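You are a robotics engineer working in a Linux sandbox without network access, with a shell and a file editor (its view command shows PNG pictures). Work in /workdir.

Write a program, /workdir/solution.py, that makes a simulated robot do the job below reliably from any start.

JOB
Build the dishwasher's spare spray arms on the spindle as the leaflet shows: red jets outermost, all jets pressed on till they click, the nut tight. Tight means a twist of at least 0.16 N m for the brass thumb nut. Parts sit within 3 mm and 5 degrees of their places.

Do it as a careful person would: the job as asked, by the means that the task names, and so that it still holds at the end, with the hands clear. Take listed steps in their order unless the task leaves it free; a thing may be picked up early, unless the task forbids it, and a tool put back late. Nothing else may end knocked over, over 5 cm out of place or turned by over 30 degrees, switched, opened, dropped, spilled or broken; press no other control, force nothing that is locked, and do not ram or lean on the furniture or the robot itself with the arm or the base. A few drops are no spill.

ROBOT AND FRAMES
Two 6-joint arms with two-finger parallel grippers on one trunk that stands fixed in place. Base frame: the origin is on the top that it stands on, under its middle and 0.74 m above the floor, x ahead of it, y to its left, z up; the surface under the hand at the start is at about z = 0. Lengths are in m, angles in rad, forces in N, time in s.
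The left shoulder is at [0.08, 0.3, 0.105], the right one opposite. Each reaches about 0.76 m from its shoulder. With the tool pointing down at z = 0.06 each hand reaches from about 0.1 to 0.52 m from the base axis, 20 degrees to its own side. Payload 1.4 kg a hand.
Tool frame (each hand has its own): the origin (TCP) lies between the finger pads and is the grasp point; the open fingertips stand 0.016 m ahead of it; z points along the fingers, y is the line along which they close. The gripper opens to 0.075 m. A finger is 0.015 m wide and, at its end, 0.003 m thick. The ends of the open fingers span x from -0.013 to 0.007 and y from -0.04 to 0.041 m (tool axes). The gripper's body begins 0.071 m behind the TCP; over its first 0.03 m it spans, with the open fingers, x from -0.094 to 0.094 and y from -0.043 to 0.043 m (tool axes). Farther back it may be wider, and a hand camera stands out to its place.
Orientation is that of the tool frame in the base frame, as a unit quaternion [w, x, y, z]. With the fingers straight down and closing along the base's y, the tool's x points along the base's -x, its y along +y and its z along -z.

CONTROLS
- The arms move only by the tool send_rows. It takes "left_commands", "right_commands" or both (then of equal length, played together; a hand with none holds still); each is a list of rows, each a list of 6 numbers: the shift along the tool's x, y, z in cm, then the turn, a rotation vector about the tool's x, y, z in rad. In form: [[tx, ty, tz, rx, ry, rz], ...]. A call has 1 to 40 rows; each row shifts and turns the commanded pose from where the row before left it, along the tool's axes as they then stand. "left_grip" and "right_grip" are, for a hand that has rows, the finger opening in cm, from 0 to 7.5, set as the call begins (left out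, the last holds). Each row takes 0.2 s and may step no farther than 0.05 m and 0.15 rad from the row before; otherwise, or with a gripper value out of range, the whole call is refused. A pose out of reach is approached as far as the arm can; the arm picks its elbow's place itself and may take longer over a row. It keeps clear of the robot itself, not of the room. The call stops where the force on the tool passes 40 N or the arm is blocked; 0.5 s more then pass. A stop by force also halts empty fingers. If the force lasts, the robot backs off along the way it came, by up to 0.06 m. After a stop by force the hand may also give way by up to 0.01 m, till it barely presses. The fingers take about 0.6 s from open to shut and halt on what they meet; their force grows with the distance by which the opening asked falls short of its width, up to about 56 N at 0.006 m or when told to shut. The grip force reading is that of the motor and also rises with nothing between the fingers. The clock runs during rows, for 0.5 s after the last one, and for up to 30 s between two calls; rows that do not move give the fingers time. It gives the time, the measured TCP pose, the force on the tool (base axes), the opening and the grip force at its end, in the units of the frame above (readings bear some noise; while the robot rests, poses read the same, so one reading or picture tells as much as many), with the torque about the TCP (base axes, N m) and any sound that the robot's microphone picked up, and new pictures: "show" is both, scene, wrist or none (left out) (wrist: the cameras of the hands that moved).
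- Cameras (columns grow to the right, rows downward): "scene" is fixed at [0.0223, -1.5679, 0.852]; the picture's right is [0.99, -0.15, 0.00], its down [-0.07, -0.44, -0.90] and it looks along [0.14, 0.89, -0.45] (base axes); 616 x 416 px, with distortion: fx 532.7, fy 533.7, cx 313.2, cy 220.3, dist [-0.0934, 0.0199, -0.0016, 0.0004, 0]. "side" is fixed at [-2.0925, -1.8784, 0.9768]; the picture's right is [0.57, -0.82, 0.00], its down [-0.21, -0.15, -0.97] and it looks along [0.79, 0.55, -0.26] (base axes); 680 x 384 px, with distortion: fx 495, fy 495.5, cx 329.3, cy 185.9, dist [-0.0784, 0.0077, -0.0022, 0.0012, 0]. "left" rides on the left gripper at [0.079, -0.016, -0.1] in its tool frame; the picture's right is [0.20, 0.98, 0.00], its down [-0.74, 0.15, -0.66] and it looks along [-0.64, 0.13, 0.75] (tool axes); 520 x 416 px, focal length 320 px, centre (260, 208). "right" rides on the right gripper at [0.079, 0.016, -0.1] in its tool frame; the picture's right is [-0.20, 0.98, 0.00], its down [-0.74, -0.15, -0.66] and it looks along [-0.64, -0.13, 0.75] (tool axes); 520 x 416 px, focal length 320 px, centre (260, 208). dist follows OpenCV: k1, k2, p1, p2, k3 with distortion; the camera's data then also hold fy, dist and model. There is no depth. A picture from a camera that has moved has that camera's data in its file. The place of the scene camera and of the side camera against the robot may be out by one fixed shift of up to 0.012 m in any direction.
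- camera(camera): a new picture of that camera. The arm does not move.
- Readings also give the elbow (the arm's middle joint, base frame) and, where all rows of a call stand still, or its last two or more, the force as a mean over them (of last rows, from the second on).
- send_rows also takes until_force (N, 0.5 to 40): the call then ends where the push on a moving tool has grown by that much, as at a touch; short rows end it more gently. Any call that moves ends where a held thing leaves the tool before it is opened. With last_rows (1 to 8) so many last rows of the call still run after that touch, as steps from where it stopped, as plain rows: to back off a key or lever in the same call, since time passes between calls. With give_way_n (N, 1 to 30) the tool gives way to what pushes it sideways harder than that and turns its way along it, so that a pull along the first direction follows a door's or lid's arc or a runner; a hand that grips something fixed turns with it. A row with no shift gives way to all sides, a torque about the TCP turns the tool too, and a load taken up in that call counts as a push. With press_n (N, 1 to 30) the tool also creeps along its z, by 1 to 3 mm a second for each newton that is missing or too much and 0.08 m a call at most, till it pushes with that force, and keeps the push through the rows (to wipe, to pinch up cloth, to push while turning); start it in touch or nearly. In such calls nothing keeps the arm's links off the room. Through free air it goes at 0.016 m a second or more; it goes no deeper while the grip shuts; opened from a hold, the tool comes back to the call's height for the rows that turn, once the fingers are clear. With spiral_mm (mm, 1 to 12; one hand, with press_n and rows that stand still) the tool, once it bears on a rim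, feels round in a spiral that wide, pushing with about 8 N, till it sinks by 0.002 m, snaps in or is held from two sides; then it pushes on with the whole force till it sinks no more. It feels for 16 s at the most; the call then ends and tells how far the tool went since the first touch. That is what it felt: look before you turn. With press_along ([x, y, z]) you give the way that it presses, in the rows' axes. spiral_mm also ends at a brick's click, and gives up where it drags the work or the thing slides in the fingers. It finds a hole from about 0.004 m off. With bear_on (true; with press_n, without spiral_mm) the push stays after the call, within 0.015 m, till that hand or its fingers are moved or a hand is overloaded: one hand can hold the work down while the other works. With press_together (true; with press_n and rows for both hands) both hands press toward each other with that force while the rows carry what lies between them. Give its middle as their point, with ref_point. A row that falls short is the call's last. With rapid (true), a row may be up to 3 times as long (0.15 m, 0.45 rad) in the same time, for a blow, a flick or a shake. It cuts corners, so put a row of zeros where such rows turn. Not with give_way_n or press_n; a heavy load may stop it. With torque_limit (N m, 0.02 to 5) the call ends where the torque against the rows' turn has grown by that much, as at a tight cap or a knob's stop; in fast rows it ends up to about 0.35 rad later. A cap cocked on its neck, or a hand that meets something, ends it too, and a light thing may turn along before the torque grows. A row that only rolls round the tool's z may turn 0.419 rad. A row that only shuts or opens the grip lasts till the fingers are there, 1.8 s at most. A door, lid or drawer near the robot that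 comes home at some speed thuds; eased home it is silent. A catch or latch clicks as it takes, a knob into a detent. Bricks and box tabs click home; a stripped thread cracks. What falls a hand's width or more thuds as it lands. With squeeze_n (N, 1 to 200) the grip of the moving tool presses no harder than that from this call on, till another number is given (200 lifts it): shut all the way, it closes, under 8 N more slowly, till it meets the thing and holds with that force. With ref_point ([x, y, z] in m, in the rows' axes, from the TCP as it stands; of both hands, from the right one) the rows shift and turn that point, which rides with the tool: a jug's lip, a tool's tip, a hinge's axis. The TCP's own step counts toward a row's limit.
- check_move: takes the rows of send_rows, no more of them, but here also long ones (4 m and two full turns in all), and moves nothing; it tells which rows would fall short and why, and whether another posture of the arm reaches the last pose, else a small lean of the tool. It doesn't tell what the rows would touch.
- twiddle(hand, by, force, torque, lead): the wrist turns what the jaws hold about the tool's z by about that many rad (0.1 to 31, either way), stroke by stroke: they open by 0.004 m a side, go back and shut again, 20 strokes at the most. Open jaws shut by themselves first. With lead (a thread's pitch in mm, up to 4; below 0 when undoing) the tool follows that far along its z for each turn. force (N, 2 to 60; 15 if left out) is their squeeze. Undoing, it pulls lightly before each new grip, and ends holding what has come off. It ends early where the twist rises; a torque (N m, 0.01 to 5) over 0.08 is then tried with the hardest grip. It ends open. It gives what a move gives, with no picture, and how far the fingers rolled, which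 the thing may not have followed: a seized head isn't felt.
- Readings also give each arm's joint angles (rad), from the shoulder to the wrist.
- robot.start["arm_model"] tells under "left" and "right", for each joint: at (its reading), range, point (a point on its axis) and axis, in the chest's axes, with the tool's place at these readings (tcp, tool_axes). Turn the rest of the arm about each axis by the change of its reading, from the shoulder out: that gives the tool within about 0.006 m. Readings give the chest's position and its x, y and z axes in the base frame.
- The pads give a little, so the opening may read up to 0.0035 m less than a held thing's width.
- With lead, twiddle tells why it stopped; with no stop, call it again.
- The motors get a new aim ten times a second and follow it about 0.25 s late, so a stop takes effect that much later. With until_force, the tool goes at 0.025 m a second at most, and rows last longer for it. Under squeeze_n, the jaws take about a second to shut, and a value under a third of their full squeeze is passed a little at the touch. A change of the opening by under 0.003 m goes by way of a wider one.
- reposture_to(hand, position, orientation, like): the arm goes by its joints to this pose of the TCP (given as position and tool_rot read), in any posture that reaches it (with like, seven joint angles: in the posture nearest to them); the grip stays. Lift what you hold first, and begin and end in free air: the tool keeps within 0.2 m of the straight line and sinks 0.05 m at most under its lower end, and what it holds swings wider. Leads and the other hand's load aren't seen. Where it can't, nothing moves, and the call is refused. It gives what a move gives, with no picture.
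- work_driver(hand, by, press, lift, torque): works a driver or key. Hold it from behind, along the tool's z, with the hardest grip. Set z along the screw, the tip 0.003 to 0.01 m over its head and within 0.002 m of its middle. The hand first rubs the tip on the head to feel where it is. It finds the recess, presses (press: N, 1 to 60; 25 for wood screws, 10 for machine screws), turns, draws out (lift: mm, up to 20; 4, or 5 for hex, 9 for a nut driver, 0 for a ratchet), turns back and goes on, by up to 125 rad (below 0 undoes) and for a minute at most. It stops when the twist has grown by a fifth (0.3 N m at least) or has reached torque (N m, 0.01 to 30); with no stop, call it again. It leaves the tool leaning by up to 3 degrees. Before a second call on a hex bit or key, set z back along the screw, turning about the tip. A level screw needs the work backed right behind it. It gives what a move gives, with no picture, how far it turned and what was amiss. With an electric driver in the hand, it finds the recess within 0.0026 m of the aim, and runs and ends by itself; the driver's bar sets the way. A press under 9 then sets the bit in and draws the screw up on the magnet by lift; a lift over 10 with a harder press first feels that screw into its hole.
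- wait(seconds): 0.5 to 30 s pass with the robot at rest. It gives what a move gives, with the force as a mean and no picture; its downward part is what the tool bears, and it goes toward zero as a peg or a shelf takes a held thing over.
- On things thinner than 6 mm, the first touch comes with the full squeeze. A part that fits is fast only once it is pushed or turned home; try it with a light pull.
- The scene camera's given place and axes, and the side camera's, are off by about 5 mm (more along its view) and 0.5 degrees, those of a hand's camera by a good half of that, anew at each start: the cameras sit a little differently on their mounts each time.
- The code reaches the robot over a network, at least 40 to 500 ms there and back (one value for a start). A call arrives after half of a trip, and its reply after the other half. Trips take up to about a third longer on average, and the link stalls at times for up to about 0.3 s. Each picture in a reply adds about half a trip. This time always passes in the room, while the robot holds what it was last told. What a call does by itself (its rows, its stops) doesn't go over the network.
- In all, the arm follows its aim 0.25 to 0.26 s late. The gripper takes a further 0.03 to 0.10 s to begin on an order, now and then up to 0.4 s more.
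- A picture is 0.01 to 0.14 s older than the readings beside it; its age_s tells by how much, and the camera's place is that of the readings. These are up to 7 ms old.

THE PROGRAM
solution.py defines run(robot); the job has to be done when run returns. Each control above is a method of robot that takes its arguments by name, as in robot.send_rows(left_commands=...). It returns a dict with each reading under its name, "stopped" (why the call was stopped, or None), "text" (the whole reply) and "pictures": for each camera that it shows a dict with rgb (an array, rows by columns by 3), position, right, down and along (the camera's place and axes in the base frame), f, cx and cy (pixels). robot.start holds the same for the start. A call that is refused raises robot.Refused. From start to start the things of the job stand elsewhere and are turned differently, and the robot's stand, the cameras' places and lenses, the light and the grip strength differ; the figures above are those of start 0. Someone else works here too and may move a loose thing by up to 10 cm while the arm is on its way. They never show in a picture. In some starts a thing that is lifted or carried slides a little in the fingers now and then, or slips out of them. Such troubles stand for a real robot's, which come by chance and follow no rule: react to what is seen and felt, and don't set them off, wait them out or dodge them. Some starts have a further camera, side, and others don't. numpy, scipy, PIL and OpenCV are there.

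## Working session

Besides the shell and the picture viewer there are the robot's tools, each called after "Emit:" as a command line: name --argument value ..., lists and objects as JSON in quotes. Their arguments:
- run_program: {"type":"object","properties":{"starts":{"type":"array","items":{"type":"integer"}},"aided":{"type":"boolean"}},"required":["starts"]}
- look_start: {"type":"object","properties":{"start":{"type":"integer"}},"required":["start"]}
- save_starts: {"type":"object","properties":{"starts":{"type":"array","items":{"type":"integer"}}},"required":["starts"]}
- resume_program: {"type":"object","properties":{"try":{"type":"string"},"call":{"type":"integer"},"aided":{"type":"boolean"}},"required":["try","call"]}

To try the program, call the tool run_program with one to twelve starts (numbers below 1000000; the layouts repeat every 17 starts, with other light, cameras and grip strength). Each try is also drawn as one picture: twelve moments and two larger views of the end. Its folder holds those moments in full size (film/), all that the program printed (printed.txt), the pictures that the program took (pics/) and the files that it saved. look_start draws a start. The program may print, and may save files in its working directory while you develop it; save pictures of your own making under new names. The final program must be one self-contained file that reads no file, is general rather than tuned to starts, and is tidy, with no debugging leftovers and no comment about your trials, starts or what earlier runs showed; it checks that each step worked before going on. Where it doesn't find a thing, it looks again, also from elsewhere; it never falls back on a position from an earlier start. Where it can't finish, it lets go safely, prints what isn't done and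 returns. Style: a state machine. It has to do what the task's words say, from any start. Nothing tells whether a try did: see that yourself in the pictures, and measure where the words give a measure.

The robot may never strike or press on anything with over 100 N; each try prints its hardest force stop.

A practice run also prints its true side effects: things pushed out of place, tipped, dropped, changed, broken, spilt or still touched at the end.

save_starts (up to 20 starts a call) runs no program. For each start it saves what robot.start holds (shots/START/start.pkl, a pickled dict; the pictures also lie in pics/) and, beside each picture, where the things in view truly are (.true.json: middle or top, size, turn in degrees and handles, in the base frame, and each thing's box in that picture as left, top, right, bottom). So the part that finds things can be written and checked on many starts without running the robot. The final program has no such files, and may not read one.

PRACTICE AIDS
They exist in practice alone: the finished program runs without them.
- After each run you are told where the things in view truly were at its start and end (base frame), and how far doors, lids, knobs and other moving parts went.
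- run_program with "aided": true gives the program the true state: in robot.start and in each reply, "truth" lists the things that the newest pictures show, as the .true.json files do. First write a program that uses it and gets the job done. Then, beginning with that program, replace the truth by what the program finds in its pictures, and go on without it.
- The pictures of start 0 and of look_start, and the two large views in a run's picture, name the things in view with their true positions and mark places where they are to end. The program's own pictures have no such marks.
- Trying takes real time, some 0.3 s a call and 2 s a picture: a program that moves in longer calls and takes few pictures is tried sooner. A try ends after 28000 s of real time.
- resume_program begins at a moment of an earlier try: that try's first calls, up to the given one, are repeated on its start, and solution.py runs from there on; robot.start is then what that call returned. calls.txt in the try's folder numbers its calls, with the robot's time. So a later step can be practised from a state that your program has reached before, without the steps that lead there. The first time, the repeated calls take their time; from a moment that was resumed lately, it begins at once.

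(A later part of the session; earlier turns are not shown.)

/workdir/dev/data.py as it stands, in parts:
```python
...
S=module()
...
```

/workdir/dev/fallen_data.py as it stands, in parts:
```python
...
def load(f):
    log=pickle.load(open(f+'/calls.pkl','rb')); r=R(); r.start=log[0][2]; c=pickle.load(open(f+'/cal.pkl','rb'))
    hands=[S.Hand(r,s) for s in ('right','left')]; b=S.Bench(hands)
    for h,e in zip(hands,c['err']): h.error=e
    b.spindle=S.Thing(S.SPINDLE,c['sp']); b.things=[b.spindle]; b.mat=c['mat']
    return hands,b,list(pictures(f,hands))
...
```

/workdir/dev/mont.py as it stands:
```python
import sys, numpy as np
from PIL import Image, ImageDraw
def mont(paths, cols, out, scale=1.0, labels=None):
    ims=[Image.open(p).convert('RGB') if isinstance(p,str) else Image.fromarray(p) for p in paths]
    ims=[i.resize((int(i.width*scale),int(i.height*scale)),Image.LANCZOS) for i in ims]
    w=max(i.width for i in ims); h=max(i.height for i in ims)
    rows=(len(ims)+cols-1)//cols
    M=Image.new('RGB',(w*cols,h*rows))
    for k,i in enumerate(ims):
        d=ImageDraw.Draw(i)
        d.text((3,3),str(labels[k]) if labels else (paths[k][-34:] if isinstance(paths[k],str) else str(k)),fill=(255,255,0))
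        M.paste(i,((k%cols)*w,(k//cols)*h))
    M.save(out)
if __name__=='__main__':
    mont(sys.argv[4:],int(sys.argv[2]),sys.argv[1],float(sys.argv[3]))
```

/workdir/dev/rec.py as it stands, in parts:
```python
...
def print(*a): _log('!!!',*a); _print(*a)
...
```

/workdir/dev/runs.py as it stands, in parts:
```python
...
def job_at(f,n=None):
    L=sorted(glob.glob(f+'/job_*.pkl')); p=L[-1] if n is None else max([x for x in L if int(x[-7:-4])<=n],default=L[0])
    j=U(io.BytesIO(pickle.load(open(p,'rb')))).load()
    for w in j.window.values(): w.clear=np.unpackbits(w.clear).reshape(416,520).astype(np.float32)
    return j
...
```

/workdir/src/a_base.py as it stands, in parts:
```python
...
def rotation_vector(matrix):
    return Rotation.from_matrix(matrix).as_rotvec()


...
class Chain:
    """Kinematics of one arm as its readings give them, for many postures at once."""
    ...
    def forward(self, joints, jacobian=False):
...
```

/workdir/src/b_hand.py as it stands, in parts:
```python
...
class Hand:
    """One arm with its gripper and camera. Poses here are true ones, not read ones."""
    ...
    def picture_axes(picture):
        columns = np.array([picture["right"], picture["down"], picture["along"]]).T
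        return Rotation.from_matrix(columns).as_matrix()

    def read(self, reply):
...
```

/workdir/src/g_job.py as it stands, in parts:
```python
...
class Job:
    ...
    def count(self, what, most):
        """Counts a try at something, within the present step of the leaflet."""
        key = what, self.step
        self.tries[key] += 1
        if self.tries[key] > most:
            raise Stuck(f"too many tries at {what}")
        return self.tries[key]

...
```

View /tmp/m.png

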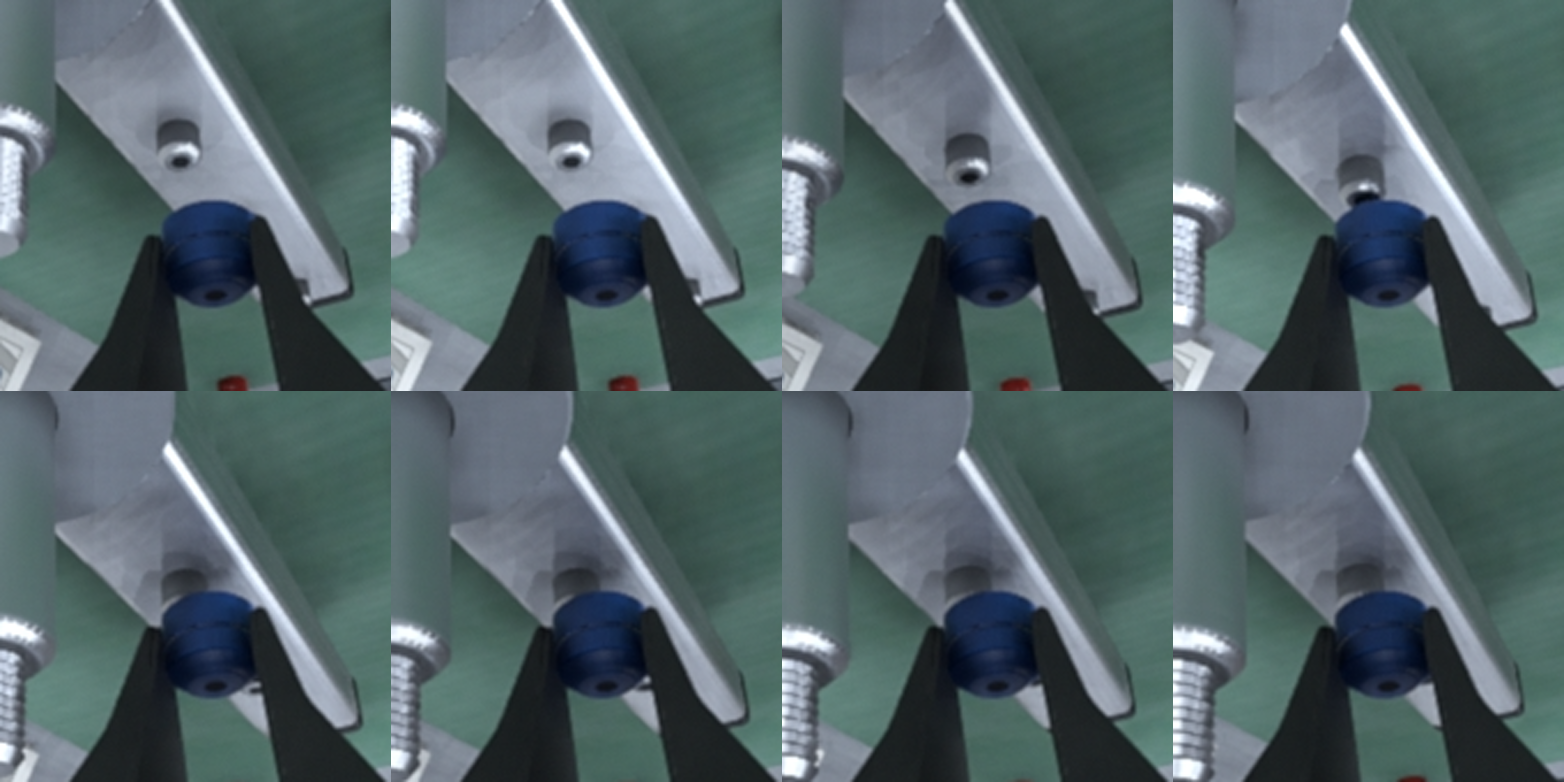

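```bash
cd /workdir; python3 - <<'E'
import sys; sys.path.insert(0,'dev')
from runs import *
np.set_printoptions(precision=2,suppress=True,linewidth=220)
j=job_at('runs/038_start112',232); h=j.hands[0]
log=pickle.load(open('runs/039_start112/calls.pkl','rb'))
print(h.mount[0]*1e3)
for n,(name,kw,d) in enumerate(log):
    if n<12: continue
    if name=='camera':
        pic=d['pictures']['right']; ax=h.picture_axes(pic)@h.mount[1].T; p=pic['position']-ax@h.mount[0]
        print(n+232,'cam->tcp',p*1e3,'diff',(p-h.reading[0])*1e3,'rot',S.rotation_vector(ax@h.reading[1].T)*1e3, pic.get('age_s'), [k for k in d if 'position' in k], [ (t['name'],t['centre'],t['yaw']) for t in d['truth'] if t['name'] in('wide wash arm','wash jet')])
    else:
        h.read(d); print(n+232,name,h.reading[0]*1e3)
E
```

```text
[ 80.61  16.13 -99.75]
244 send_rows [461.6 -21.8  61.4]
245 send_rows [ 387.8 -107.1  121.9]
246 reposture_to [ 388.1 -107.4  121.8]
247 send_rows [ 383.2 -108.7  100.7]
248 cam->tcp [ 381.51 -107.37  101.57] diff [-1.69  1.33  0.87] rot [0.69 0.48 0.64] 0.027 [] [('wide wash arm', [0.389, -0.16, 0.051], 89.0), ('wash jet', [0.386, -0.103, 0.086], -30.0), ('wash jet', [0.504, -0.253, 0.011], -161.0), ('wash jet', [0.387, -0.253, 0.064], -79.0)]
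249 cam->tcp [ 381.51 -107.37  101.57] diff [-1.69  1.33  0.87] rot [0.69 0.43 0.66] 0.033 [] [('wide wash arm', [0.389, -0.16, 0.051], 89.0), ('wash jet', [0.386, -0.104, 0.086], -30.0), ('wash jet', [0.504, -0.253, 0.011], -161.0), ('wash jet', [0.387, -0.253, 0.064], -79.0)]
250 send_rows [ 385.1 -107.8   95.1]
251 cam->tcp [ 383.59 -106.41   95.85] diff [-1.51  1.39  0.75] rot [0.62 0.47 0.14] 0.028 [] [('wide wash arm', [0.389, -0.16, 0.051], 89.0), ('wash jet', [0.388, -0.102, 0.08], -30.0), ('wash jet', [0.504, -0.253, 0.011], -161.0), ('wash jet', [0.387, -0.253, 0.064], -79.0)]
252 send_rows [ 385.3 -106.9   89.5]
253 cam->tcp [ 383.84 -105.63   90.45] diff [-1.46  1.27  0.95] rot [ 0.69 -0.21  0.25] 0.045 [] [('wide wash arm', [0.389, -0.16, 0.051], 89.0), ('wash jet', [0.388, -0.102, 0.075], -30.0), ('wash jet', [0.504, -0.253, 0.011], -161.0), ('wash jet', [0.387, -0.253, 0.064], -79.0)]
254 send_rows [ 384.2 -107.8   85. ]
255 cam->tcp [ 382.59 -106.28   86.01] diff [-1.61  1.52  1.01] rot [1.54 1.47 0.73] 0.015 [] [('wide wash arm', [0.389, -0.16, 0.051], 89.0), ('wash jet', [0.387, -0.102, 0.071], -30.0), ('wash jet', [0.504, -0.253, 0.011], -161.0), ('wash jet', [0.387, -0.253, 0.064], -79.0)]
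256 send_rows [ 384.9 -107.    84.1]
257 cam->tcp [ 383.66 -105.81   85.  ] diff [-1.24  1.19  0.9 ] rot [ 1.73 -0.76 -0.55] 0.017 [] [('wide wash arm', [0.389, -0.16, 0.051], 88.0), ('wash jet', [0.388, -0.102, 0.07], -30.0), ('wash jet', [0.504, -0.253, 0.011], -161.0), ('wash jet', [0.386, -0.252, 0.066], -80.0)]
258 send_rows [ 386.1 -106.4   82.9]
259 cam->tcp [ 384.44 -105.48   83.94] diff [-1.66  0.92  1.04] rot [ 0.83 -0.35 -1.19] 0.015 [] [('wide wash arm', [0.389, -0.16, 0.052], 87.0), ('wash jet', [0.389, -0.101, 0.069], -30.0), ('wash jet', [0.504, -0.253, 0.011], -161.0), ('wash jet', [0.385, -0.252, 0.068], -81.0)]
260 send_rows [ 386.8 -106.1   82.6]
261 cam->tcp [ 385.5  -104.55   83.59] diff [-1.3   1.55  0.99] rot [ 0.13  0.35 -0.61] 0.04 [] [('wide wash arm', [0.389, -0.16, 0.052], 87.0), ('wash jet', [0.39, -0.101, 0.069], -30.0), ('wash jet', [0.504, -0.253, 0.011], -161.0), ('wash jet', [0.384, -0.252, 0.068], -81.0)]
```

```bash
cd /workdir; python3 - <<'E'
import sys; sys.path.insert(0,'dev')
from runs import *
np.set_printoptions(precision=2,suppress=True,linewidth=220)
def rd(d,side):
    w,x,y,z=d[side+'_tool_rot']; return np.array(d[side+'_position']),S.Rotation.from_quat([x,y,z,w]).as_matrix()
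for f in sorted(glob.glob('runs/038_*')):
    log=pickle.load(open(f+'/calls.pkl','rb')); nf=open(f+'/log.txt').read().count("didn't click")
    for side in('right','left'):
        p,R=rd(log[0][2],side); pic=log[0][2]['pictures'][side]; m0=R.T@(pic['position']-p); r0=R.T@S.Hand.picture_axes(pic)
        M=[];A=[];W=[]
        for n,(name,kw,d) in enumerate(log):
            if name=='camera' and kw['camera']==side and side+'_position' in log[n-1][2]:
                p,R=rd(log[n-1][2],side); pic=d['pictures'][side]; M.append(R.T@(pic['position']-p)); A.append(S.rotation_vector(r0.T@R.T@S.Hand.picture_axes(pic))); W.append(pic['position']-p-R@m0)
        M=np.array(M)*1e3;A=np.array(A)*1e3;W=np.array(W)*1e3
        print(f[-8:],nf,side[0],'start',m0*1e3,'later',np.median(M,0),'sd',M.std(0),'| base diff',np.median(W,0),W.std(0),'rot',np.median(A,0))
E
```

```text
start101 0 r start [ 79.92  17.04 -99.97] later [  78.88   17.13 -100.06] sd [0.74 0.98 0.34] | base diff [-0.28  0.59  0.2 ] [0.89 0.9  0.58] rot [ 1.19 -0.63 -0.14]
start101 0 l start [  77.87  -15.8  -100.02] later [  78.26  -16.05 -100.1 ] sd [0.5  0.63 0.26] | base diff [ 0.32 -0.03  0.06] [0.54 0.68 0.37] rot [0.59 1.11 0.67]
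start102 0 r start [  80.3    14.73 -100.03] later [  79.94   16.1  -100.16] sd [1.23 1.27 0.34] | base diff [-1.07  0.05  0.12] [1.47 1.41 0.37] rot [ 0.31 -0.98 -1.92]
start102 0 l start [  78.37  -15.2  -100.27] later [  78.76  -16.05 -100.47] sd [0.87 0.7  0.26] | base diff [-0.09  0.95  0.2 ] [0.95 0.7  0.29] rot [-0.22 -0.73 -1.09]
start103 5 r start [ 78.26  14.9  -99.9 ] later [ 78.54  15.16 -99.88] sd [1.17 0.99 0.41] | base diff [-0.12 -0.91 -0.07] [1.04 0.8  0.26] rot [1.39 1.46 0.6 ]
start103 5 l start [  79.84  -15.85 -100.25] later [  78.5   -16.17 -100.66] sd [0.66 0.65 0.34] | base diff [-0.66  1.19 -0.04] [0.84 0.92 0.61] rot [-0.87  2.22 -0.02]
start104 0 r start [ 78.93  14.68 -99.85] later [  79.06   15.44 -100.33] sd [1.26 1.06 0.34] | base diff [-0.49 -1.15  0.22] [1.13 1.08 0.28] rot [-0.32 -0.74  1.19]
start104 0 l start [  78.97  -15.6  -100.2 ] later [  79.22  -15.93 -100.6 ] sd [0.56 0.61 0.2 ] | base diff [-0.52  0.37  0.25] [0.53 0.4  0.18] rot [-1.09 -0.53 -0.4 ]
start105 0 r start [ 78.61  18.14 -99.49] later [ 78.54  17.24 -99.71] sd [1.15 0.95 0.39] | base diff [0.02 0.65 0.32] [1.25 0.98 0.36] rot [ 1.09  0.08 -0.04]
start105 0 l start [  78.01  -17.05 -100.24] later [ 78.36 -16.95 -99.98] sd [0.8  0.71 0.34] | base diff [ 0.41 -0.66 -0.08] [0.57 0.75 0.29] rot [-0.92  1.37 -1.  ]
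start106 0 r start [ 77.06  15.5  -99.55] later [ 78.81  15.38 -99.83] sd [1.08 1.19 0.4 ] | base diff [ 0.75 -0.62 -0.01] [1.04 1.25 0.61] rot [-0.72 -1.71 -0.47]
start106 0 l start [  79.68  -16.6  -100.59] later [  79.03  -16.81 -100.53] sd [0.6  0.73 0.26] | base diff [-0.36 -0.5   0.04] [0.67 0.68 0.34] rot [ 0.68 -0.84 -1.21]
start107 0 r start [ 80.99  15.22 -99.05] later [ 81.02  16.71 -99.44] sd [1.13 1.17 0.32] | base diff [-1.3  -0.17  0.29] [1.14 1.05 0.38] rot [-0.7  -0.68  0.11]
start107 0 l start [  78.53  -15.25 -100.23] later [  78.66  -15.83 -100.52] sd [0.77 0.69 0.29] | base diff [-0.15  0.69  0.16] [0.82 0.61 0.27] rot [0.17 0.57 0.81]
start108 5 r start [  77.81   18.45 -100.05] later [ 77.84  17.46 -99.7 ] sd [1.33 1.06 0.39] | base diff [ 0.26  0.25 -0.26] [1.54 1.36 0.26] rot [ 0.7   2.09 -0.83]
start108 5 l start [  78.68  -17.7  -100.16] later [  79.29  -16.53 -100.08] sd [0.84 0.87 0.35] | base diff [-0.61 -0.89  0.05] [1.02 0.96 0.28] rot [ 0.73 -0.92 -0.07]
start109 1 r start [  79.01   14.94 -100.28] later [  79.59   15.86 -100.38] sd [0.98 0.77 0.25] | base diff [-0.92 -0.35 -0.15] [0.94 0.92 0.24] rot [-0.41 -1.13 -0.51]
start109 1 l start [  78.83  -15.49 -100.31] later [  79.01  -15.95 -100.49] sd [0.55 0.48 0.22] | base diff [-0.37  0.23  0.05] [0.58 0.56 0.24] rot [-0.86 -0.   -1.46]
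start110 1 r start [ 79.65  17.18 -99.73] later [  78.85   17.16 -100.02] sd [0.82 0.79 0.28] | base diff [-0.16  0.53  0.35] [0.77 0.88 0.36] rot [-0.26  0.8   1.19]
start110 1 l start [  77.74  -16.06 -100.29] later [  78.37  -16.42 -100.07] sd [0.53 0.57 0.18] | base diff [ 0.63 -0.4   0.06] [0.66 0.66 0.42] rot [0.59 2.47 0.4 ]
start111 0 r start [ 80.    15.83 -99.81] later [  79.56   16.18 -100.3 ] sd [0.82 0.95 0.31] | base diff [-0.72  0.07  0.5 ] [0.75 0.96 0.44] rot [-0.09 -1.02 -0.71]
start111 0 l start [  78.57  -15.49 -100.17] later [  78.77  -15.9  -100.31] sd [0.56 0.62 0.2 ] | base diff [-0.12  0.45  0.13] [0.67 0.47 0.19] rot [ 1.2   0.84 -0.06]
start112 14 r start [ 80.61  16.13 -99.75] later [  79.9    17.54 -100.18] sd [0.89 1.11 0.32] | base diff [-0.95  1.17  0.53] [0.85 1.15 0.5 ] rot [ 0.06 -0.24  0.37]
start112 14 l start [  77.8   -15.35 -100.66] later [  78.28  -16.93 -100.25] sd [0.81 0.78 0.41] | base diff [1.52 0.28 0.06] [0.72 0.92 0.45] rot [-2.5  -1.58 -1.02]
```

```bash
cd /workdir; cat > dev/ev_mount.py <<'E'
import sys; sys.path.insert(0,'dev')
from runs import *
np.set_printoptions(precision=2,suppress=True,linewidth=220)
def rd(d,side):
    w,x,y,z=d[side+'_tool_rot']; return np.array(d[side+'_position']),S.Rotation.from_quat([x,y,z,w]).as_matrix()
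def pairs(f,side):
    log=pickle.load(open(f+'/calls.pkl','rb')); out=[]
    for n,(name,kw,d) in enumerate(log):
        if name=='camera' and kw['camera']==side and side+'_position' in log[n-1][2]:
            r=log[n-1][2]; p,R=rd(r,side); pic=d['pictures'][side]
            out.append(dict(n=n,p=p,R=R,c=np.array(pic['position']),A=S.Hand.picture_axes(pic),q=np.array(r[side+'_joint angles']),w=r[side+'_width'],t=r['clock']))
    return out
if __name__=='__main__':
    P=pairs(sys.argv[1],sys.argv[2])
    for o in P[:70]: print(o['n'],'%.0f'%o['t'],'m',o['R'].T@(o['c']-o['p'])*1e3,'w %.0f'%(o['w']*1e3),'q',o['q'],'p',o['p'])
E
python3 dev/ev_mount.py runs/038_start112 right
```

```text
7 11 m [  78.74   18.09 -100.65] w 75 q [ 0.   -0.41  0.    2.    1.11  1.21 -1.3 ] p [ 0.32 -0.28  0.18]
9 16 m [  77.44   18.   -100.4 ] w 75 q [ 0.8   0.01  0.    1.7   1.4   1.89 -1.6 ] p [ 0.32 -0.16  0.18]
11 22 m [  80.25   17.61 -100.21] w 75 q [ 0.7  -0.1   0.    1.8   1.35  1.6   0.  ] p [ 0.23 -0.16  0.15]
13 27 m [  79.8    15.48 -100.67] w 75 q [ 0.7  -0.61  0.    2.1   1.1   1.9   1.2 ] p [ 0.24 -0.17  0.18]
15 31 m [  80.3    15.72 -100.71] w 75 q [0.9  0.41 0.   0.99 1.41 1.9  0.91] p [0.33 0.01 0.21]
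17 35 m [  79.56   14.79 -100.29] w 75 q [0.39 0.41 0.   1.2  1.3  1.4  1.29] p [ 0.41 -0.08  0.17]
19 37 m [ 79.25  14.78 -99.61] w 75 q [0.4  0.2  0.   1.41 1.4  1.3  1.7 ] p [ 0.35 -0.08  0.2 ]
21 40 m [ 79.28  14.42 -99.92] w 75 q [0.7  0.2  0.   1.4  1.3  1.21 1.8 ] p [0.28 0.02 0.21]
23 42 m [  79.07   14.64 -100.14] w 75 q [ 0.6  -0.11  0.    1.6   1.4   1.3   1.9 ] p [ 0.26 -0.06  0.23]
25 44 m [ 79.12  14.12 -99.92] w 75 q [ 0.29 -0.31  0.    1.91  1.41  1.2   1.5 ] p [ 0.23 -0.14  0.2 ]
27 47 m [  78.55   14.73 -100.43] w 75 q [-0.21  0.01  0.    1.7   1.3   1.11  1.4 ] p [ 0.37 -0.25  0.19]
29 50 m [  77.45   15.43 -100.92] w 75 q [-0.51  0.4   0.    1.1   1.2   1.2   1.79] p [ 0.51 -0.44  0.24]
31 52 m [  77.41   15.49 -101.12] w 75 q [-0.6   0.2   0.    1.09  1.4   1.2   1.9 ] p [ 0.44 -0.44  0.3 ]
33 54 m [  77.13   15.56 -100.65] w 75 q [-0.7  0.1  0.   1.4  1.4  1.2  1.8] p [ 0.39 -0.45  0.24]
35 57 m [  77.26   15.97 -100.75] w 75 q [-1.1  -0.31  0.    1.9   1.41  1.11  1.7 ] p [ 0.26 -0.45  0.21]
37 59 m [  77.28   15.25 -100.71] w 75 q [-1.   -0.19  0.    1.7   1.4   1.2   1.31] p [ 0.28 -0.45  0.23]
39 63 m [  76.59   16.63 -100.18] w 75 q [-1.3  -0.41  0.    2.    1.4   1.3   1.8 ] p [ 0.2  -0.47  0.18]
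41 66 m [  77.28   14.77 -100.36] w 75 q [-1.4  -0.09  0.    1.8   1.4   1.3   1.  ] p [ 0.18 -0.51  0.17]
43 71 m [ 79.57  14.89 -99.85] w 75 q [-0.9  -0.21  0.    1.81  1.4   1.57  0.01] p [ 0.19 -0.46  0.17]
85 178 m [  79.6    17.87 -100.75] w 48 q [ 0.85  0.67  0.    1.19  0.83  1.42 -0.23] p [0.38 0.09 0.07]
91 198 m [  79.79   18.26 -100.28] w 33 q [ 0.85  0.7   0.    1.31  0.69  1.42 -0.24] p [0.38 0.09 0.02]
97 212 m [  80.43   16.63 -100.23] w 33 q [ 0.38  0.04  0.    1.73  0.91  1.5  -0.07] p [ 0.38 -0.16  0.14]
105 242 m [  80.1    16.66 -100.65] w 49 q [ 0.38  0.06  0.    1.66  0.97  1.5  -0.07] p [ 0.38 -0.16  0.16]
109 258 m [ 80.25  17.64 -99.81] w 32 q [ 0.7   0.51  0.    1.4   1.06  1.52 -0.15] p [ 0.36 -0.04  0.06]
113 270 m [  80.22   17.46 -100.24] w 17 q [ 0.7   0.55  0.    1.51  0.92  1.53 -0.15] p [ 0.36 -0.04  0.03]
118 279 m [  79.66   17.8  -100.36] w 17 q [1.15 0.66 0.   1.16 1.15 1.57 0.15] p [0.23 0.1  0.07]
122 290 m [  80.01   17.89 -100.19] w 32 q [1.15 0.68 0.   1.21 1.09 1.57 0.16] p [0.23 0.1  0.05]
127 312 m [  80.07   15.26 -100.24] w 32 q [0.16 0.38 0.   1.6  1.03 1.66 0.73] p [ 0.42 -0.23  0.07]
131 324 m [ 79.93  15.34 -99.87] w 17 q [0.15 0.41 0.   1.71 0.89 1.67 0.73] p [ 0.42 -0.23  0.03]
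136 338 m [  80.6    17.48 -100.01] w 17 q [0.95 0.49 0.   1.44 1.04 1.58 0.23] p [0.28 0.02 0.06]
141 353 m [  80.05   17.65 -100.32] w 32 q [0.95 0.51 0.   1.47 1.01 1.58 0.22] p [0.28 0.02 0.05]
146 371 m [  80.43   15.47 -100.5 ] w 46 q [ 0.28 -0.39  0.    2.37  0.9   1.71  0.53] p [ 0.25 -0.25  0.06]
150 383 m [  80.49   15.66 -100.55] w 31 q [ 0.28 -0.35  0.    2.5   0.71  1.71  0.54] p [ 0.25 -0.25  0.02]
155 397 m [  80.21   17.67 -100.24] w 31 q [ 0.93  0.63  0.    1.23  0.98  1.5  -0.14] p [0.33 0.07 0.07]
160 412 m [  79.88   17.82 -100.03] w 45 q [ 0.93  0.64  0.    1.26  0.92  1.5  -0.13] p [0.33 0.07 0.05]
165 431 m [  80.02   16.42 -101.16] w 28 q [ 0.41 -0.29  0.    2.38  0.44  1.57  0.07] p [ 0.32 -0.18  0.07]
169 443 m [  80.33   16.42 -101.3 ] w 12 q [ 0.41 -0.23  0.    2.5   0.25  1.58  0.07] p [ 0.32 -0.18  0.03]
174 454 m [  79.46   18.34 -100.01] w 12 q [ 1.09  0.48  0.    1.52  0.57  1.3  -0.34] p [0.26 0.14 0.07]
179 469 m [  79.09   18.15 -100.2 ] w 28 q [ 1.09  0.51  0.    1.55  0.52  1.29 -0.35] p [0.26 0.14 0.05]
184 482 m [ 78.52  18.23 -99.97] w 58 q [ 1.2   0.22  0.    1.79  0.86  1.38 -0.53] p [0.18 0.03 0.07]
189 492 m [ 78.62  18.41 -99.96] w 58 q [ 1.37  0.22  0.    1.78  0.99  1.47 -0.47] p [0.13 0.02 0.07]
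193 504 m [ 78.18  17.76 -99.84] w 43 q [ 1.36  0.25  0.    1.9   0.83  1.48 -0.47] p [0.13 0.02 0.03]
199 519 m [  79.68   18.02 -100.04] w 43 q [ 0.44  0.34  0.    1.31  1.37  1.46 -0.67] p [ 0.38 -0.16  0.15]
208 551 m [  79.62   17.55 -100.08] w 58 q [ 0.45  0.33  0.    1.31  1.36  1.46 -0.65] p [ 0.38 -0.15  0.15]
213 568 m [ 79.72  17.63 -99.94] w 32 q [1.16 0.66 0.   1.15 1.16 1.57 0.16] p [0.23 0.1  0.07]
217 580 m [ 80.05  17.95 -99.94] w 16 q [1.16 0.68 0.   1.28 1.   1.57 0.17] p [0.23 0.1  0.03]
222 593 m [ 78.93  18.24 -99.89] w 16 q [ 0.19  0.21  0.    1.68  1.23  1.42 -1.32] p [ 0.38 -0.26  0.1 ]
232 618 m [  78.96   18.14 -100.07] w 33 q [ 0.19  0.21  0.    1.58  1.3   1.42 -1.33] p [ 0.39 -0.26  0.12]
236 631 m [  80.37   16.49 -100.9 ] w 33 q [0.62 0.6  0.   1.28 0.82 1.71 0.38] p [ 0.46 -0.02  0.07]
241 647 m [  80.38   16.33 -100.5 ] w 16 q [0.62 0.63 0.   1.4  0.67 1.72 0.39] p [ 0.46 -0.02  0.03]
247 662 m [  78.99   17.93 -100.1 ] w 16 q [ 0.45  0.29  0.    1.59  1.05  1.16 -1.02] p [ 0.38 -0.11  0.1 ]
277 740 m [  78.71   18.07 -100.14] w 16 q [ 0.45  0.28  0.    1.59  1.05  1.16 -1.03] p [ 0.38 -0.11  0.1 ]
307 820 m [  80.39   16.7  -100.63] w 16 q [ 0.89 -0.27  0.    2.3   0.68  1.72  0.39] p [ 0.23 -0.1   0.07]
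311 832 m [  80.38   16.67 -100.62] w 32 q [ 0.89 -0.26  0.    2.34  0.61  1.72  0.4 ] p [ 0.23 -0.1   0.06]
316 844 m [ 80.13  17.91 -99.84] w 32 q [ 0.85  0.01  0.    2.04  0.93  1.55 -0.01] p [ 0.23 -0.1   0.07]
320 856 m [  80.25   18.01 -100.26] w 16 q [ 0.84  0.05  0.    2.15  0.77  1.55 -0.02] p [ 0.23 -0.1   0.03]
325 867 m [  79.02   17.96 -100.  ] w 16 q [ 0.3   0.24  0.    1.62  1.22  1.43 -1.22] p [ 0.38 -0.22  0.1 ]
335 892 m [ 79.32  18.21 -99.94] w 32 q [ 0.3   0.21  0.    1.58  1.27  1.42 -1.21] p [ 0.38 -0.22  0.12]
339 903 m [  80.01   17.72 -100.31] w 32 q [ 0.04  0.48  0.    1.45  0.89  1.23 -0.78] p [ 0.5  -0.26  0.07]
343 916 m [  79.98   17.37 -100.62] w 16 q [ 0.04  0.52  0.    1.56  0.74  1.23 -0.78] p [ 0.5  -0.26  0.03]
348 926 m [  79.35   18.01 -100.29] w 16 q [ 0.46  0.24  0.    1.64  0.94  1.23 -0.75] p [ 0.39 -0.11  0.11]
378 1004 m [  79.65   17.92 -100.06] w 16 q [ 0.45  0.25  0.    1.64  0.94  1.23 -0.75] p [ 0.39 -0.11  0.1 ]
408 1083 m [  80.13   17.32 -100.58] w 16 q [ 0.85 -0.28  0.    2.31  0.65  1.59  0.11] p [ 0.23 -0.1   0.07]
413 1098 m [  80.31   17.57 -100.46] w 32 q [ 0.85 -0.27  0.    2.36  0.58  1.59  0.12] p [ 0.23 -0.1   0.06]
418 1110 m [  79.93   17.55 -100.08] w 32 q [ 0.85  0.02  0.    2.04  0.93  1.55 -0.01] p [ 0.23 -0.1   0.06]
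422 1122 m [  79.94   17.76 -100.08] w 17 q [ 0.85  0.06  0.    2.15  0.77  1.55 -0.01] p [ 0.23 -0.1   0.03]
427 1132 m [  79.65   18.03 -100.33] w 17 q [ 0.56  0.45  0.    1.35  1.22  1.46 -0.69] p [ 0.39 -0.11  0.1 ]
458 1214 m [  79.42   17.94 -100.11] w 17 q [ 0.56  0.45  0.    1.35  1.22  1.46 -0.69] p [ 0.39 -0.11  0.1 ]
488 1294 m [  80.18   17.45 -100.2 ] w 16 q [0.83 0.01 0.   2.04 0.93 1.56 0.1 ] p [ 0.23 -0.1   0.07]
492 1305 m [  80.43   17.26 -100.29] w 32 q [0.84 0.02 0.   2.08 0.88 1.57 0.11] p [ 0.23 -0.1   0.05]
```

```bash
cd /workdir; cat > dev/ev_mount2.py <<'E'
import sys; sys.path.insert(0,'dev')
from ev_mount import *
for f in sys.argv[1:]:
    st=pickle.load(open(f+'/calls.pkl','rb'))[0][2]
    for side in('right','left'):
        P=pairs(f,side); ch=S.Chain(st['arm_model'][side],np.array(st['chest position']))
        def fit(P):
            A=np.vstack([np.c_[o['R'],-np.eye(3)] for o in P]); y=np.concatenate([o['c']-o['p'] for o in P]); x=np.linalg.lstsq(A,y,rcond=None)[0]; return x,(y-A@x).reshape(-1,3).std(0)
        x,r=fit(P); x2,_=fit(P[:19]); p0,R0=rd(st,side)
        fk=np.array([ch.forward(o['q'][ch.used])[0]-o['p'] for o in P])
        rot=np.array([S.rotation_vector(ch.forward(o['q'][ch.used])[1]@o['R'].T) for o in P])
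        print(f[-8:],side[0],'m',x[:3]*1e3,'b',x[3:]*1e3,'res',r*1e3,'| survey b',x2[3:]*1e3,'| read-model',(p0-ch.tcp)*1e3,'| read-FK',-fk.mean(0)*1e3,fk.std(0)*1e3,'rot',rot.std(0)*1e3)
E
python3 dev/ev_mount2.py runs/038_*; python3 -c "
import pickle; st=pickle.load(open('runs/038_start112/calls.pkl','rb'))[0][2]; print(st['arm_model']['right'], st['chest position'], st['pictures']['right'])"
```

```text
start101 r m [  78.65   16.29 -100.16] b [ 1.18 -0.59  0.23] res [0.2  0.17 0.23] | survey b [ 1.28 -0.65 -0.04] | read-model [-0.1 -0.1  0. ] | read-FK [-0.11  0.05  0.03] [0.22 0.22 0.29] rot [1.1  1.14 1.1 ]
start101 l m [  78.69  -16.31 -100.27] b [-0.86 -0.14 -0.  ] res [0.17 0.16 0.18] | survey b [-0.87 -0.16  0.08] | read-model [-0.2  0.1  0.1] | read-FK [-0.07  0.01  0.04] [0.26 0.25 0.3 ] rot [1.17 1.14 1.11]
start102 r m [  78.66   16.29 -100.2 ] b [1.3  1.41 0.33] res [0.16 0.16 0.19] | survey b [1.31 1.47 0.35] | read-model [0.1 0.  0.1] | read-FK [-0.01 -0.13  0.08] [0.24 0.25 0.27] rot [1.03 1.07 1.1 ]
start102 l m [  78.7   -16.34 -100.11] b [-0.04 -1.17 -0.23] res [0.17 0.16 0.2 ] | survey b [-0.02 -1.16 -0.25] | read-model [0.  0.  0.2] | read-FK [ 0.03 -0.13  0.08] [0.23 0.21 0.24] rot [0.82 1.03 1.21]
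start103 r m [  78.66   16.3  -100.23] b [-0.63  1.63  0.34] res [0.19 0.18 0.17] | survey b [-0.64  1.71  0.49] | read-model [ 0.  -0.2 -0.3] | read-FK [ 0.06 -0.17 -0.33] [0.24 0.27 0.26] rot [0.93 1.18 1.22]
start103 l m [  78.56  -16.36 -100.24] b [ 0.86 -0.56 -0.22] res [0.23 0.24 0.35] | survey b [ 0.88 -0.56 -0.25] | read-model [ 0.1  0.  -0.1] | read-FK [-0.03 -0.15 -0.37] [0.22 0.32 0.23] rot [1.16 0.96 0.94]
start104 r m [  78.72   16.3  -100.04] b [0.27 1.71 0.12] res [0.22 0.17 0.2 ] | survey b [0.23 1.67 0.17] | read-model [-0.3 -0.1 -0.1] | read-FK [-0.18  0.02 -0.11] [0.23 0.24 0.25] rot [1.3  1.11 1.22]
start104 l m [  78.68  -16.28 -100.11] b [ 0.52 -0.88 -0.25] res [0.18 0.16 0.16] | survey b [ 0.45 -0.79 -0.14] | read-model [-0.3  0.   0. ] | read-FK [-0.21  0.01 -0.11] [0.24 0.2  0.26] rot [1.06 1.04 1.13]
start105 r m [  78.68   16.3  -100.22] b [ 0.01 -1.81  0.31] res [0.19 0.19 0.26] | survey b [-0.07 -1.91  0.62] | read-model [ 0.  -0.3  0.1] | read-FK [ 0.12 -0.18 -0.03] [0.26 0.26 0.29] rot [0.96 1.02 1.21]
start105 l m [  78.63  -16.34 -100.04] b [-0.63  0.85 -0.26] res [0.15 0.19 0.29] | survey b [-0.71  0.91 -0.11] | read-model [ 0.1 -0.2  0.1] | read-FK [ 0.12 -0.25 -0.1 ] [0.19 0.3  0.23] rot [0.91 1.36 0.85]
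start106 r m [  78.68   16.28 -100.29] b [-1.64  0.7   0.38] res [0.16 0.15 0.18] | survey b [-1.64  0.67  0.36] | read-model [-0.2 -0.1  0. ] | read-FK [-0.1  -0.07 -0.17] [0.23 0.21 0.26] rot [1.2  1.2  1.31]
start106 l m [  78.71  -16.31 -100.14] b [ 1.04  0.22 -0.22] res [0.18 0.19 0.18] | survey b [ 1.03  0.27 -0.06] | read-model [-0.1 -0.2 -0.4] | read-FK [-0.11 -0.14 -0.15] [0.25 0.25 0.29] rot [1.04 1.05 1.2 ]
start107 r m [ 79.79  16.53 -98.97] b [1.26 1.41 0.08] res [0.19 0.17 0.18] | survey b [ 1.31  1.37 -0.07] | read-model [-0.1 -0.1  0. ] | read-FK [-0.08  0.04  0.17] [0.25 0.23 0.29] rot [1.18 1.18 1.14]
start107 l m [  78.69  -16.31 -100.05] b [-0.13 -1.13 -0.32] res [0.18 0.17 0.2 ] | survey b [-0.17 -1.08 -0.37] | read-model [0.  0.1 0.1] | read-FK [-0.04  0.01  0.01] [0.24 0.27 0.26] rot [1.06 0.94 1.22]
start108 r m [  78.66   16.31 -100.16] b [-1.01 -1.7   0.29] res [0.19 0.18 0.21] | survey b [-0.97 -1.65  0.19] | read-model [0.1 0.  0. ] | read-FK [-0.1   0.03  0.08] [0.24 0.26 0.26] rot [0.91 1.09 0.99]
start108 l m [  78.68  -16.27 -100.17] b [-0.14  1.25 -0.16] res [0.25 0.19 0.13] | survey b [-0.14  1.25 -0.07] | read-model [0.  0.1 0.2] | read-FK [-0.16  0.04  0.03] [0.19 0.22 0.31] rot [1.03 1.27 1.03]
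start109 r m [ 78.66  16.28 -99.89] b [ 0.65  1.23 -0.08] res [0.18 0.16 0.18] | survey b [ 0.65  1.22 -0.18] | read-model [-0.3  0.1  0.1] | read-FK [-0.07  0.08  0.14] [0.19 0.23 0.23] rot [1.02 1.11 1.02]
start109 l m [  78.64  -16.38 -100.14] b [ 0.14 -0.85 -0.16] res [0.17 0.18 0.21] | survey b [ 0.31 -0.9  -0.6 ] | read-model [0.  0.2 0.1] | read-FK [0.   0.12 0.15] [0.23 0.27 0.3 ] rot [1.12 1.15 1.22]
start110 r m [  78.67   16.28 -100.04] b [ 0.99 -0.78  0.09] res [0.14 0.17 0.18] | survey b [ 1.03 -0.82 -0.06] | read-model [ 0.3 -0.1  0.2] | read-FK [ 0.19 -0.11 -0.06] [0.25 0.28 0.29] rot [1.13 1.21 1.13]
start110 l m [  78.72  -16.28 -100.16] b [-0.76  0.07 -0.13] res [0.14 0.17 0.15] | survey b [-0.81  0.03 -0.02] | read-model [-0.  0.  0.] | read-FK [ 0.21  0.04 -0.08] [0.24 0.27 0.33] rot [1.23 1.04 1.12]
start111 r m [  78.64   16.28 -100.09] b [1.26 0.62 0.14] res [0.21 0.17 0.23] | survey b [ 1.38  0.6  -0.15] | read-model [ 0.  -0.2  0.1] | read-FK [-0.11 -0.11  0.17] [0.29 0.26 0.3 ] rot [1.02 1.24 1.24]
start111 l m [  78.69  -16.31 -100.  ] b [-0.36 -0.78 -0.26] res [0.16 0.18 0.17] | survey b [-0.39 -0.74 -0.45] | read-model [-0.1  0.   0.1] | read-FK [-0.03 -0.13  0.19] [0.22 0.28 0.32] rot [1.04 1.27 1.09]
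start112 r m [ 78.69  16.34 -99.96] b [1.85 0.29 0.06] res [0.17 0.19 0.17] | survey b [ 1.96  0.24 -0.21] | read-model [ 0.   0.1 -0.2] | read-FK [-0.03  0.12 -0.3 ] [0.21 0.27 0.23] rot [0.97 1.16 1.11]
start112 l m [  78.73  -16.24 -100.23] b [-0.9  -0.85 -0.14] res [0.22 0.23 0.27] | survey b [-0.9  -0.85 -0.14] | read-model [-0.1 -0.  -0.4] | read-FK [-0.01  0.13 -0.22] [0.2  0.22 0.24] rot [1.16 1.16 1.31]
{'at': [0.00768, 0.45204, 0.0, 1.28509, 1.42349, 1.5605, 0.01361], 'range': [[-2.58309, 3.01942], [-1.53589, 2.05949], [0.0, 0.0], [0.03491, 3.05433], [-1.53589, 1.53589], [0.03491, 3.10669], [-2.05949, 2.05949]], 'point': [[0.06, -0.3, -0.0409], [0.08, -0.2998, 0.0], [0.08, -0.2998, 0.0], [0.1953, -0.2989, 0.2375], [0.4468, -0.297, 0.2562], [0.4849, -0.2967, 0.1814], [0.4448, -0.2967, 0.1469]], 'axis': [[0.0, 0.0, 1.0], [-0.0077, 1.0, 0.0], [0.0, 0.0, 0.0], [-0.0077, 1.0, 0.0], [-0.0077, 1.0, 0.0], [-0.9998, -0.0077, 0.0189], [-0.0189, 0.0101, -0.9998]], 'slides': [False, False, False, False, False, False, False], 'tcp': [0.3983, -0.2951, 0.0168], 'tool_axes': [[-0.9998, 0.0059, 0.019], [0.0061, 0.9999, 0.01], [-0.0189, 0.0101, -0.9998]]} [0.0, -0.0001, 0.1052] {'position': array([ 0.3198, -0.2795,  0.2233]), 'right': array([0.2073, 0.9782, 0.0068]), 'down': array([ 0.7506, -0.1636,  0.6402]), 'along': array([ 0.6274, -0.1276, -0.7682]), 'f': 319.7, 'cx': 260.0, 'cy': 208.0, 'age_s': 0.037}
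```

```bash
cd /workdir; python3 - <<'E'
import sys; sys.path.insert(0,'dev')
from ev_mount import *
R=[]
for f in sorted(glob.glob('runs/03[78]_*')):
    log=pickle.load(open(f+'/calls.pkl','rb'))
    for side in('right','left'):
        P=pairs(f,side); A=np.vstack([np.c_[o['R'],-np.eye(3)] for o in P]); y=np.concatenate([o['c']-o['p'] for o in P]); x=np.linalg.lstsq(A,y,rcond=None)[0]; r=(y-A@x).reshape(-1,3)*1e3
        R+=list(np.linalg.norm(r,axis=1))
        for o,e in zip(P,r):
            if np.linalg.norm(e)>1.0: print(f,side,o['n'],e,log[o['n']-1][:2],log[o['n']-1][2].get('stopped'))
    # camera calls not directly after a move
    k=[n for n,(a,kw,d) in enumerate(log) if a=='camera' and kw['camera']+'_position' not in log[n-1][2]]
    if k: print(f,'no reading before',k)
print(len(R),np.percentile(R,[50,90,99,99.9]))
E
cat dev/data.py; ls dev
```

```text
runs/037_start80 left 55 [ 0.19  0.12 -1.03] ('send_rows', {'left_commands': 14}) None
runs/038_start101 right 25 [-0.24 -0.21 -1.13] ('send_rows', {'right_commands': 7}) None
runs/038_start103 left 53 [ 0.52 -0.44  1.43] ('send_rows', {'left_commands': 14}) None
runs/038_start105 right 19 [ 0.5   0.47 -0.87] ('send_rows', {'right_commands': 6}) None
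runs/038_start105 right 236 [0.39 0.32 1.47] ('send_rows', {'right_commands': 13}) None
runs/038_start105 left 73 [-0.15 -0.25 -1.14] ('send_rows', {'left_commands': 8}) None
runs/038_start108 right 25 [-0.51 -0.22 -0.87] ('send_rows', {'right_commands': 7}) None
runs/038_start111 right 15 [-0.03  0.42  0.92] ('send_rows', {'right_commands': 14}) None
runs/038_start111 right 25 [-0.91 -0.21 -0.42] ('send_rows', {'right_commands': 7}) None
2842 [0.27 0.45 0.74 1.17]
import sys,glob,pickle,os,importlib.util
os.environ.setdefault('OMP_NUM_THREADS','1')
sys.path.insert(0,'dev')
import numpy as np,cv2
from mont import mont
np.set_printoptions(precision=2,suppress=True,linewidth=220)
def module():
    src=''.join(open(f).read() for f in sorted(glob.glob('src/*.py'))); name=f'/tmp/sol_{os.getpid()}.py'; open(name,'w').write(src)
    spec=importlib.util.spec_from_file_location('sol',name); m=importlib.util.module_from_spec(spec); sys.modules['sol']=m; spec.loader.exec_module(m); return m
S=module()
KIND={'slide ring':'ring','wide wash arm':'wide','spacer bush':'bush','thin rinse arm':'thin','brass thumb nut':'nut','wash jet':'blue','drive jet':'red','rinse jet':'yellow'}
class Fake:
    class Refused(Exception): pass
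    def __init__(s,st): s.start=st
def folder(n): return (glob.glob(f'runs/023_start{n}')+glob.glob(f'runs/024_start{n}'))[0]
def truth(n):
    log=pickle.load(open(folder(n%17)+'/calls.pkl','rb')); T={}
    for _,_,d in log:
        for t in d.get('truth',[]):
            k=[k for k in T if k[0]==t['name'] and np.hypot(k[1]-t['centre'][0],k[2]-t['centre'][1])<.012]
            if k: del T[k[0]]
            T[(t['name'],*t['centre'][:2])]=t
    T=list(T.values()); tag=[t for t in T if t['name']=='push pin']; y=tag[0]['centre'][1]-.385; X={'rack tag':.474,'top rail':.369,'spray face':.269,'shot glass rack':.369}; x=[t['centre'][0]-X[t['name']] for t in T if t['name'] in X][0]
    out=[(KIND[t['name']],np.array(t['centre'][:2]+[t['foot_top_z'][1]]),np.radians(t['yaw']),t['tilt']) for t in T if t['name'] in KIND]
    return out+[('spindle',np.array([.3887+x,-.0602+y,.009]),0,0)]
def load(n):
    f=folder(n); log=pickle.load(open(f+'/calls.pkl','rb')); sh=pickle.load(open(f+'/shots.pkl','rb')); fake=Fake(log[0][2])
    H={s:S.Hand(fake,s) for s in('right','left')}; P=sorted(p for p in glob.glob(f+'/pics/*.png') if '/000_' not in p); assert len(P)==len(sh)
    shots=[]
    for p,(side,q,w,k,_) in zip(P,sh):
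        h=H[side]; pic=log[k][2]['pictures'][side]; ax=h.picture_axes(pic)@h.mount[1].T; qr=h.chain.inverse(pic['position']-ax@h.mount[0],ax,q)[0]; e=(qr-q)/np.radians([0.2,0.05,0.03,0.06,0.12,0.07])
        shots.append(S.Shot(h,cv2.imread(p)[...,::-1].copy(),qr+h.bending(qr)-S.PLAY*np.clip(e,-1,1),w,pic['f'],np.array([259.5,207.5])).locate())
    return H,shots
att.pkl
cal.pkl
cal1.py
cal2.py
cal3.py
data.py
ed.py
ev_att.py
ev_bias.py
ev_cal.py
ev_cover.py
ev_fetch.py
ev_grip.py
ev_grip2.py
ev_held.py
ev_held2.py
ev_held3.py
ev_held4.py
ev_held5.py
ev_hover.py
ev_mount.py
ev_mount2.py
ev_nip.py
ev_nut.py
ev_plan.py
ev_press.py
ev_press2.py
ev_round.py
ev_round2.py
ev_sag.py
ev_sag2.py
ev_survey.py
ev_tips.py
ev_yaw.py
exp1.py
exp_drop.py
exp_seek.py
exp_tumble.py
fallen_data.py
fallen_set.py
glob_fit.py
held.py
lib0.py
lib1.py
lib2.py
map0.pkl
map1.pkl
map10.pkl
map11.pkl
map12.pkl
map13.pkl
map14.pkl
map15.pkl
map16.pkl
map2.pkl
map3.pkl
map4.pkl
map5.pkl
map6.pkl
map7.pkl
map8.pkl
map9.pkl
mk_att.py
mont.py
obs.pkl
obs.py
pic.py
presses.py
rec.py
ref.pkl
refcal.py
replay.py
runs.py
survey.pkl
survey_design.py
survey_opt.py
tips.pkl
tr.py
views.py
```

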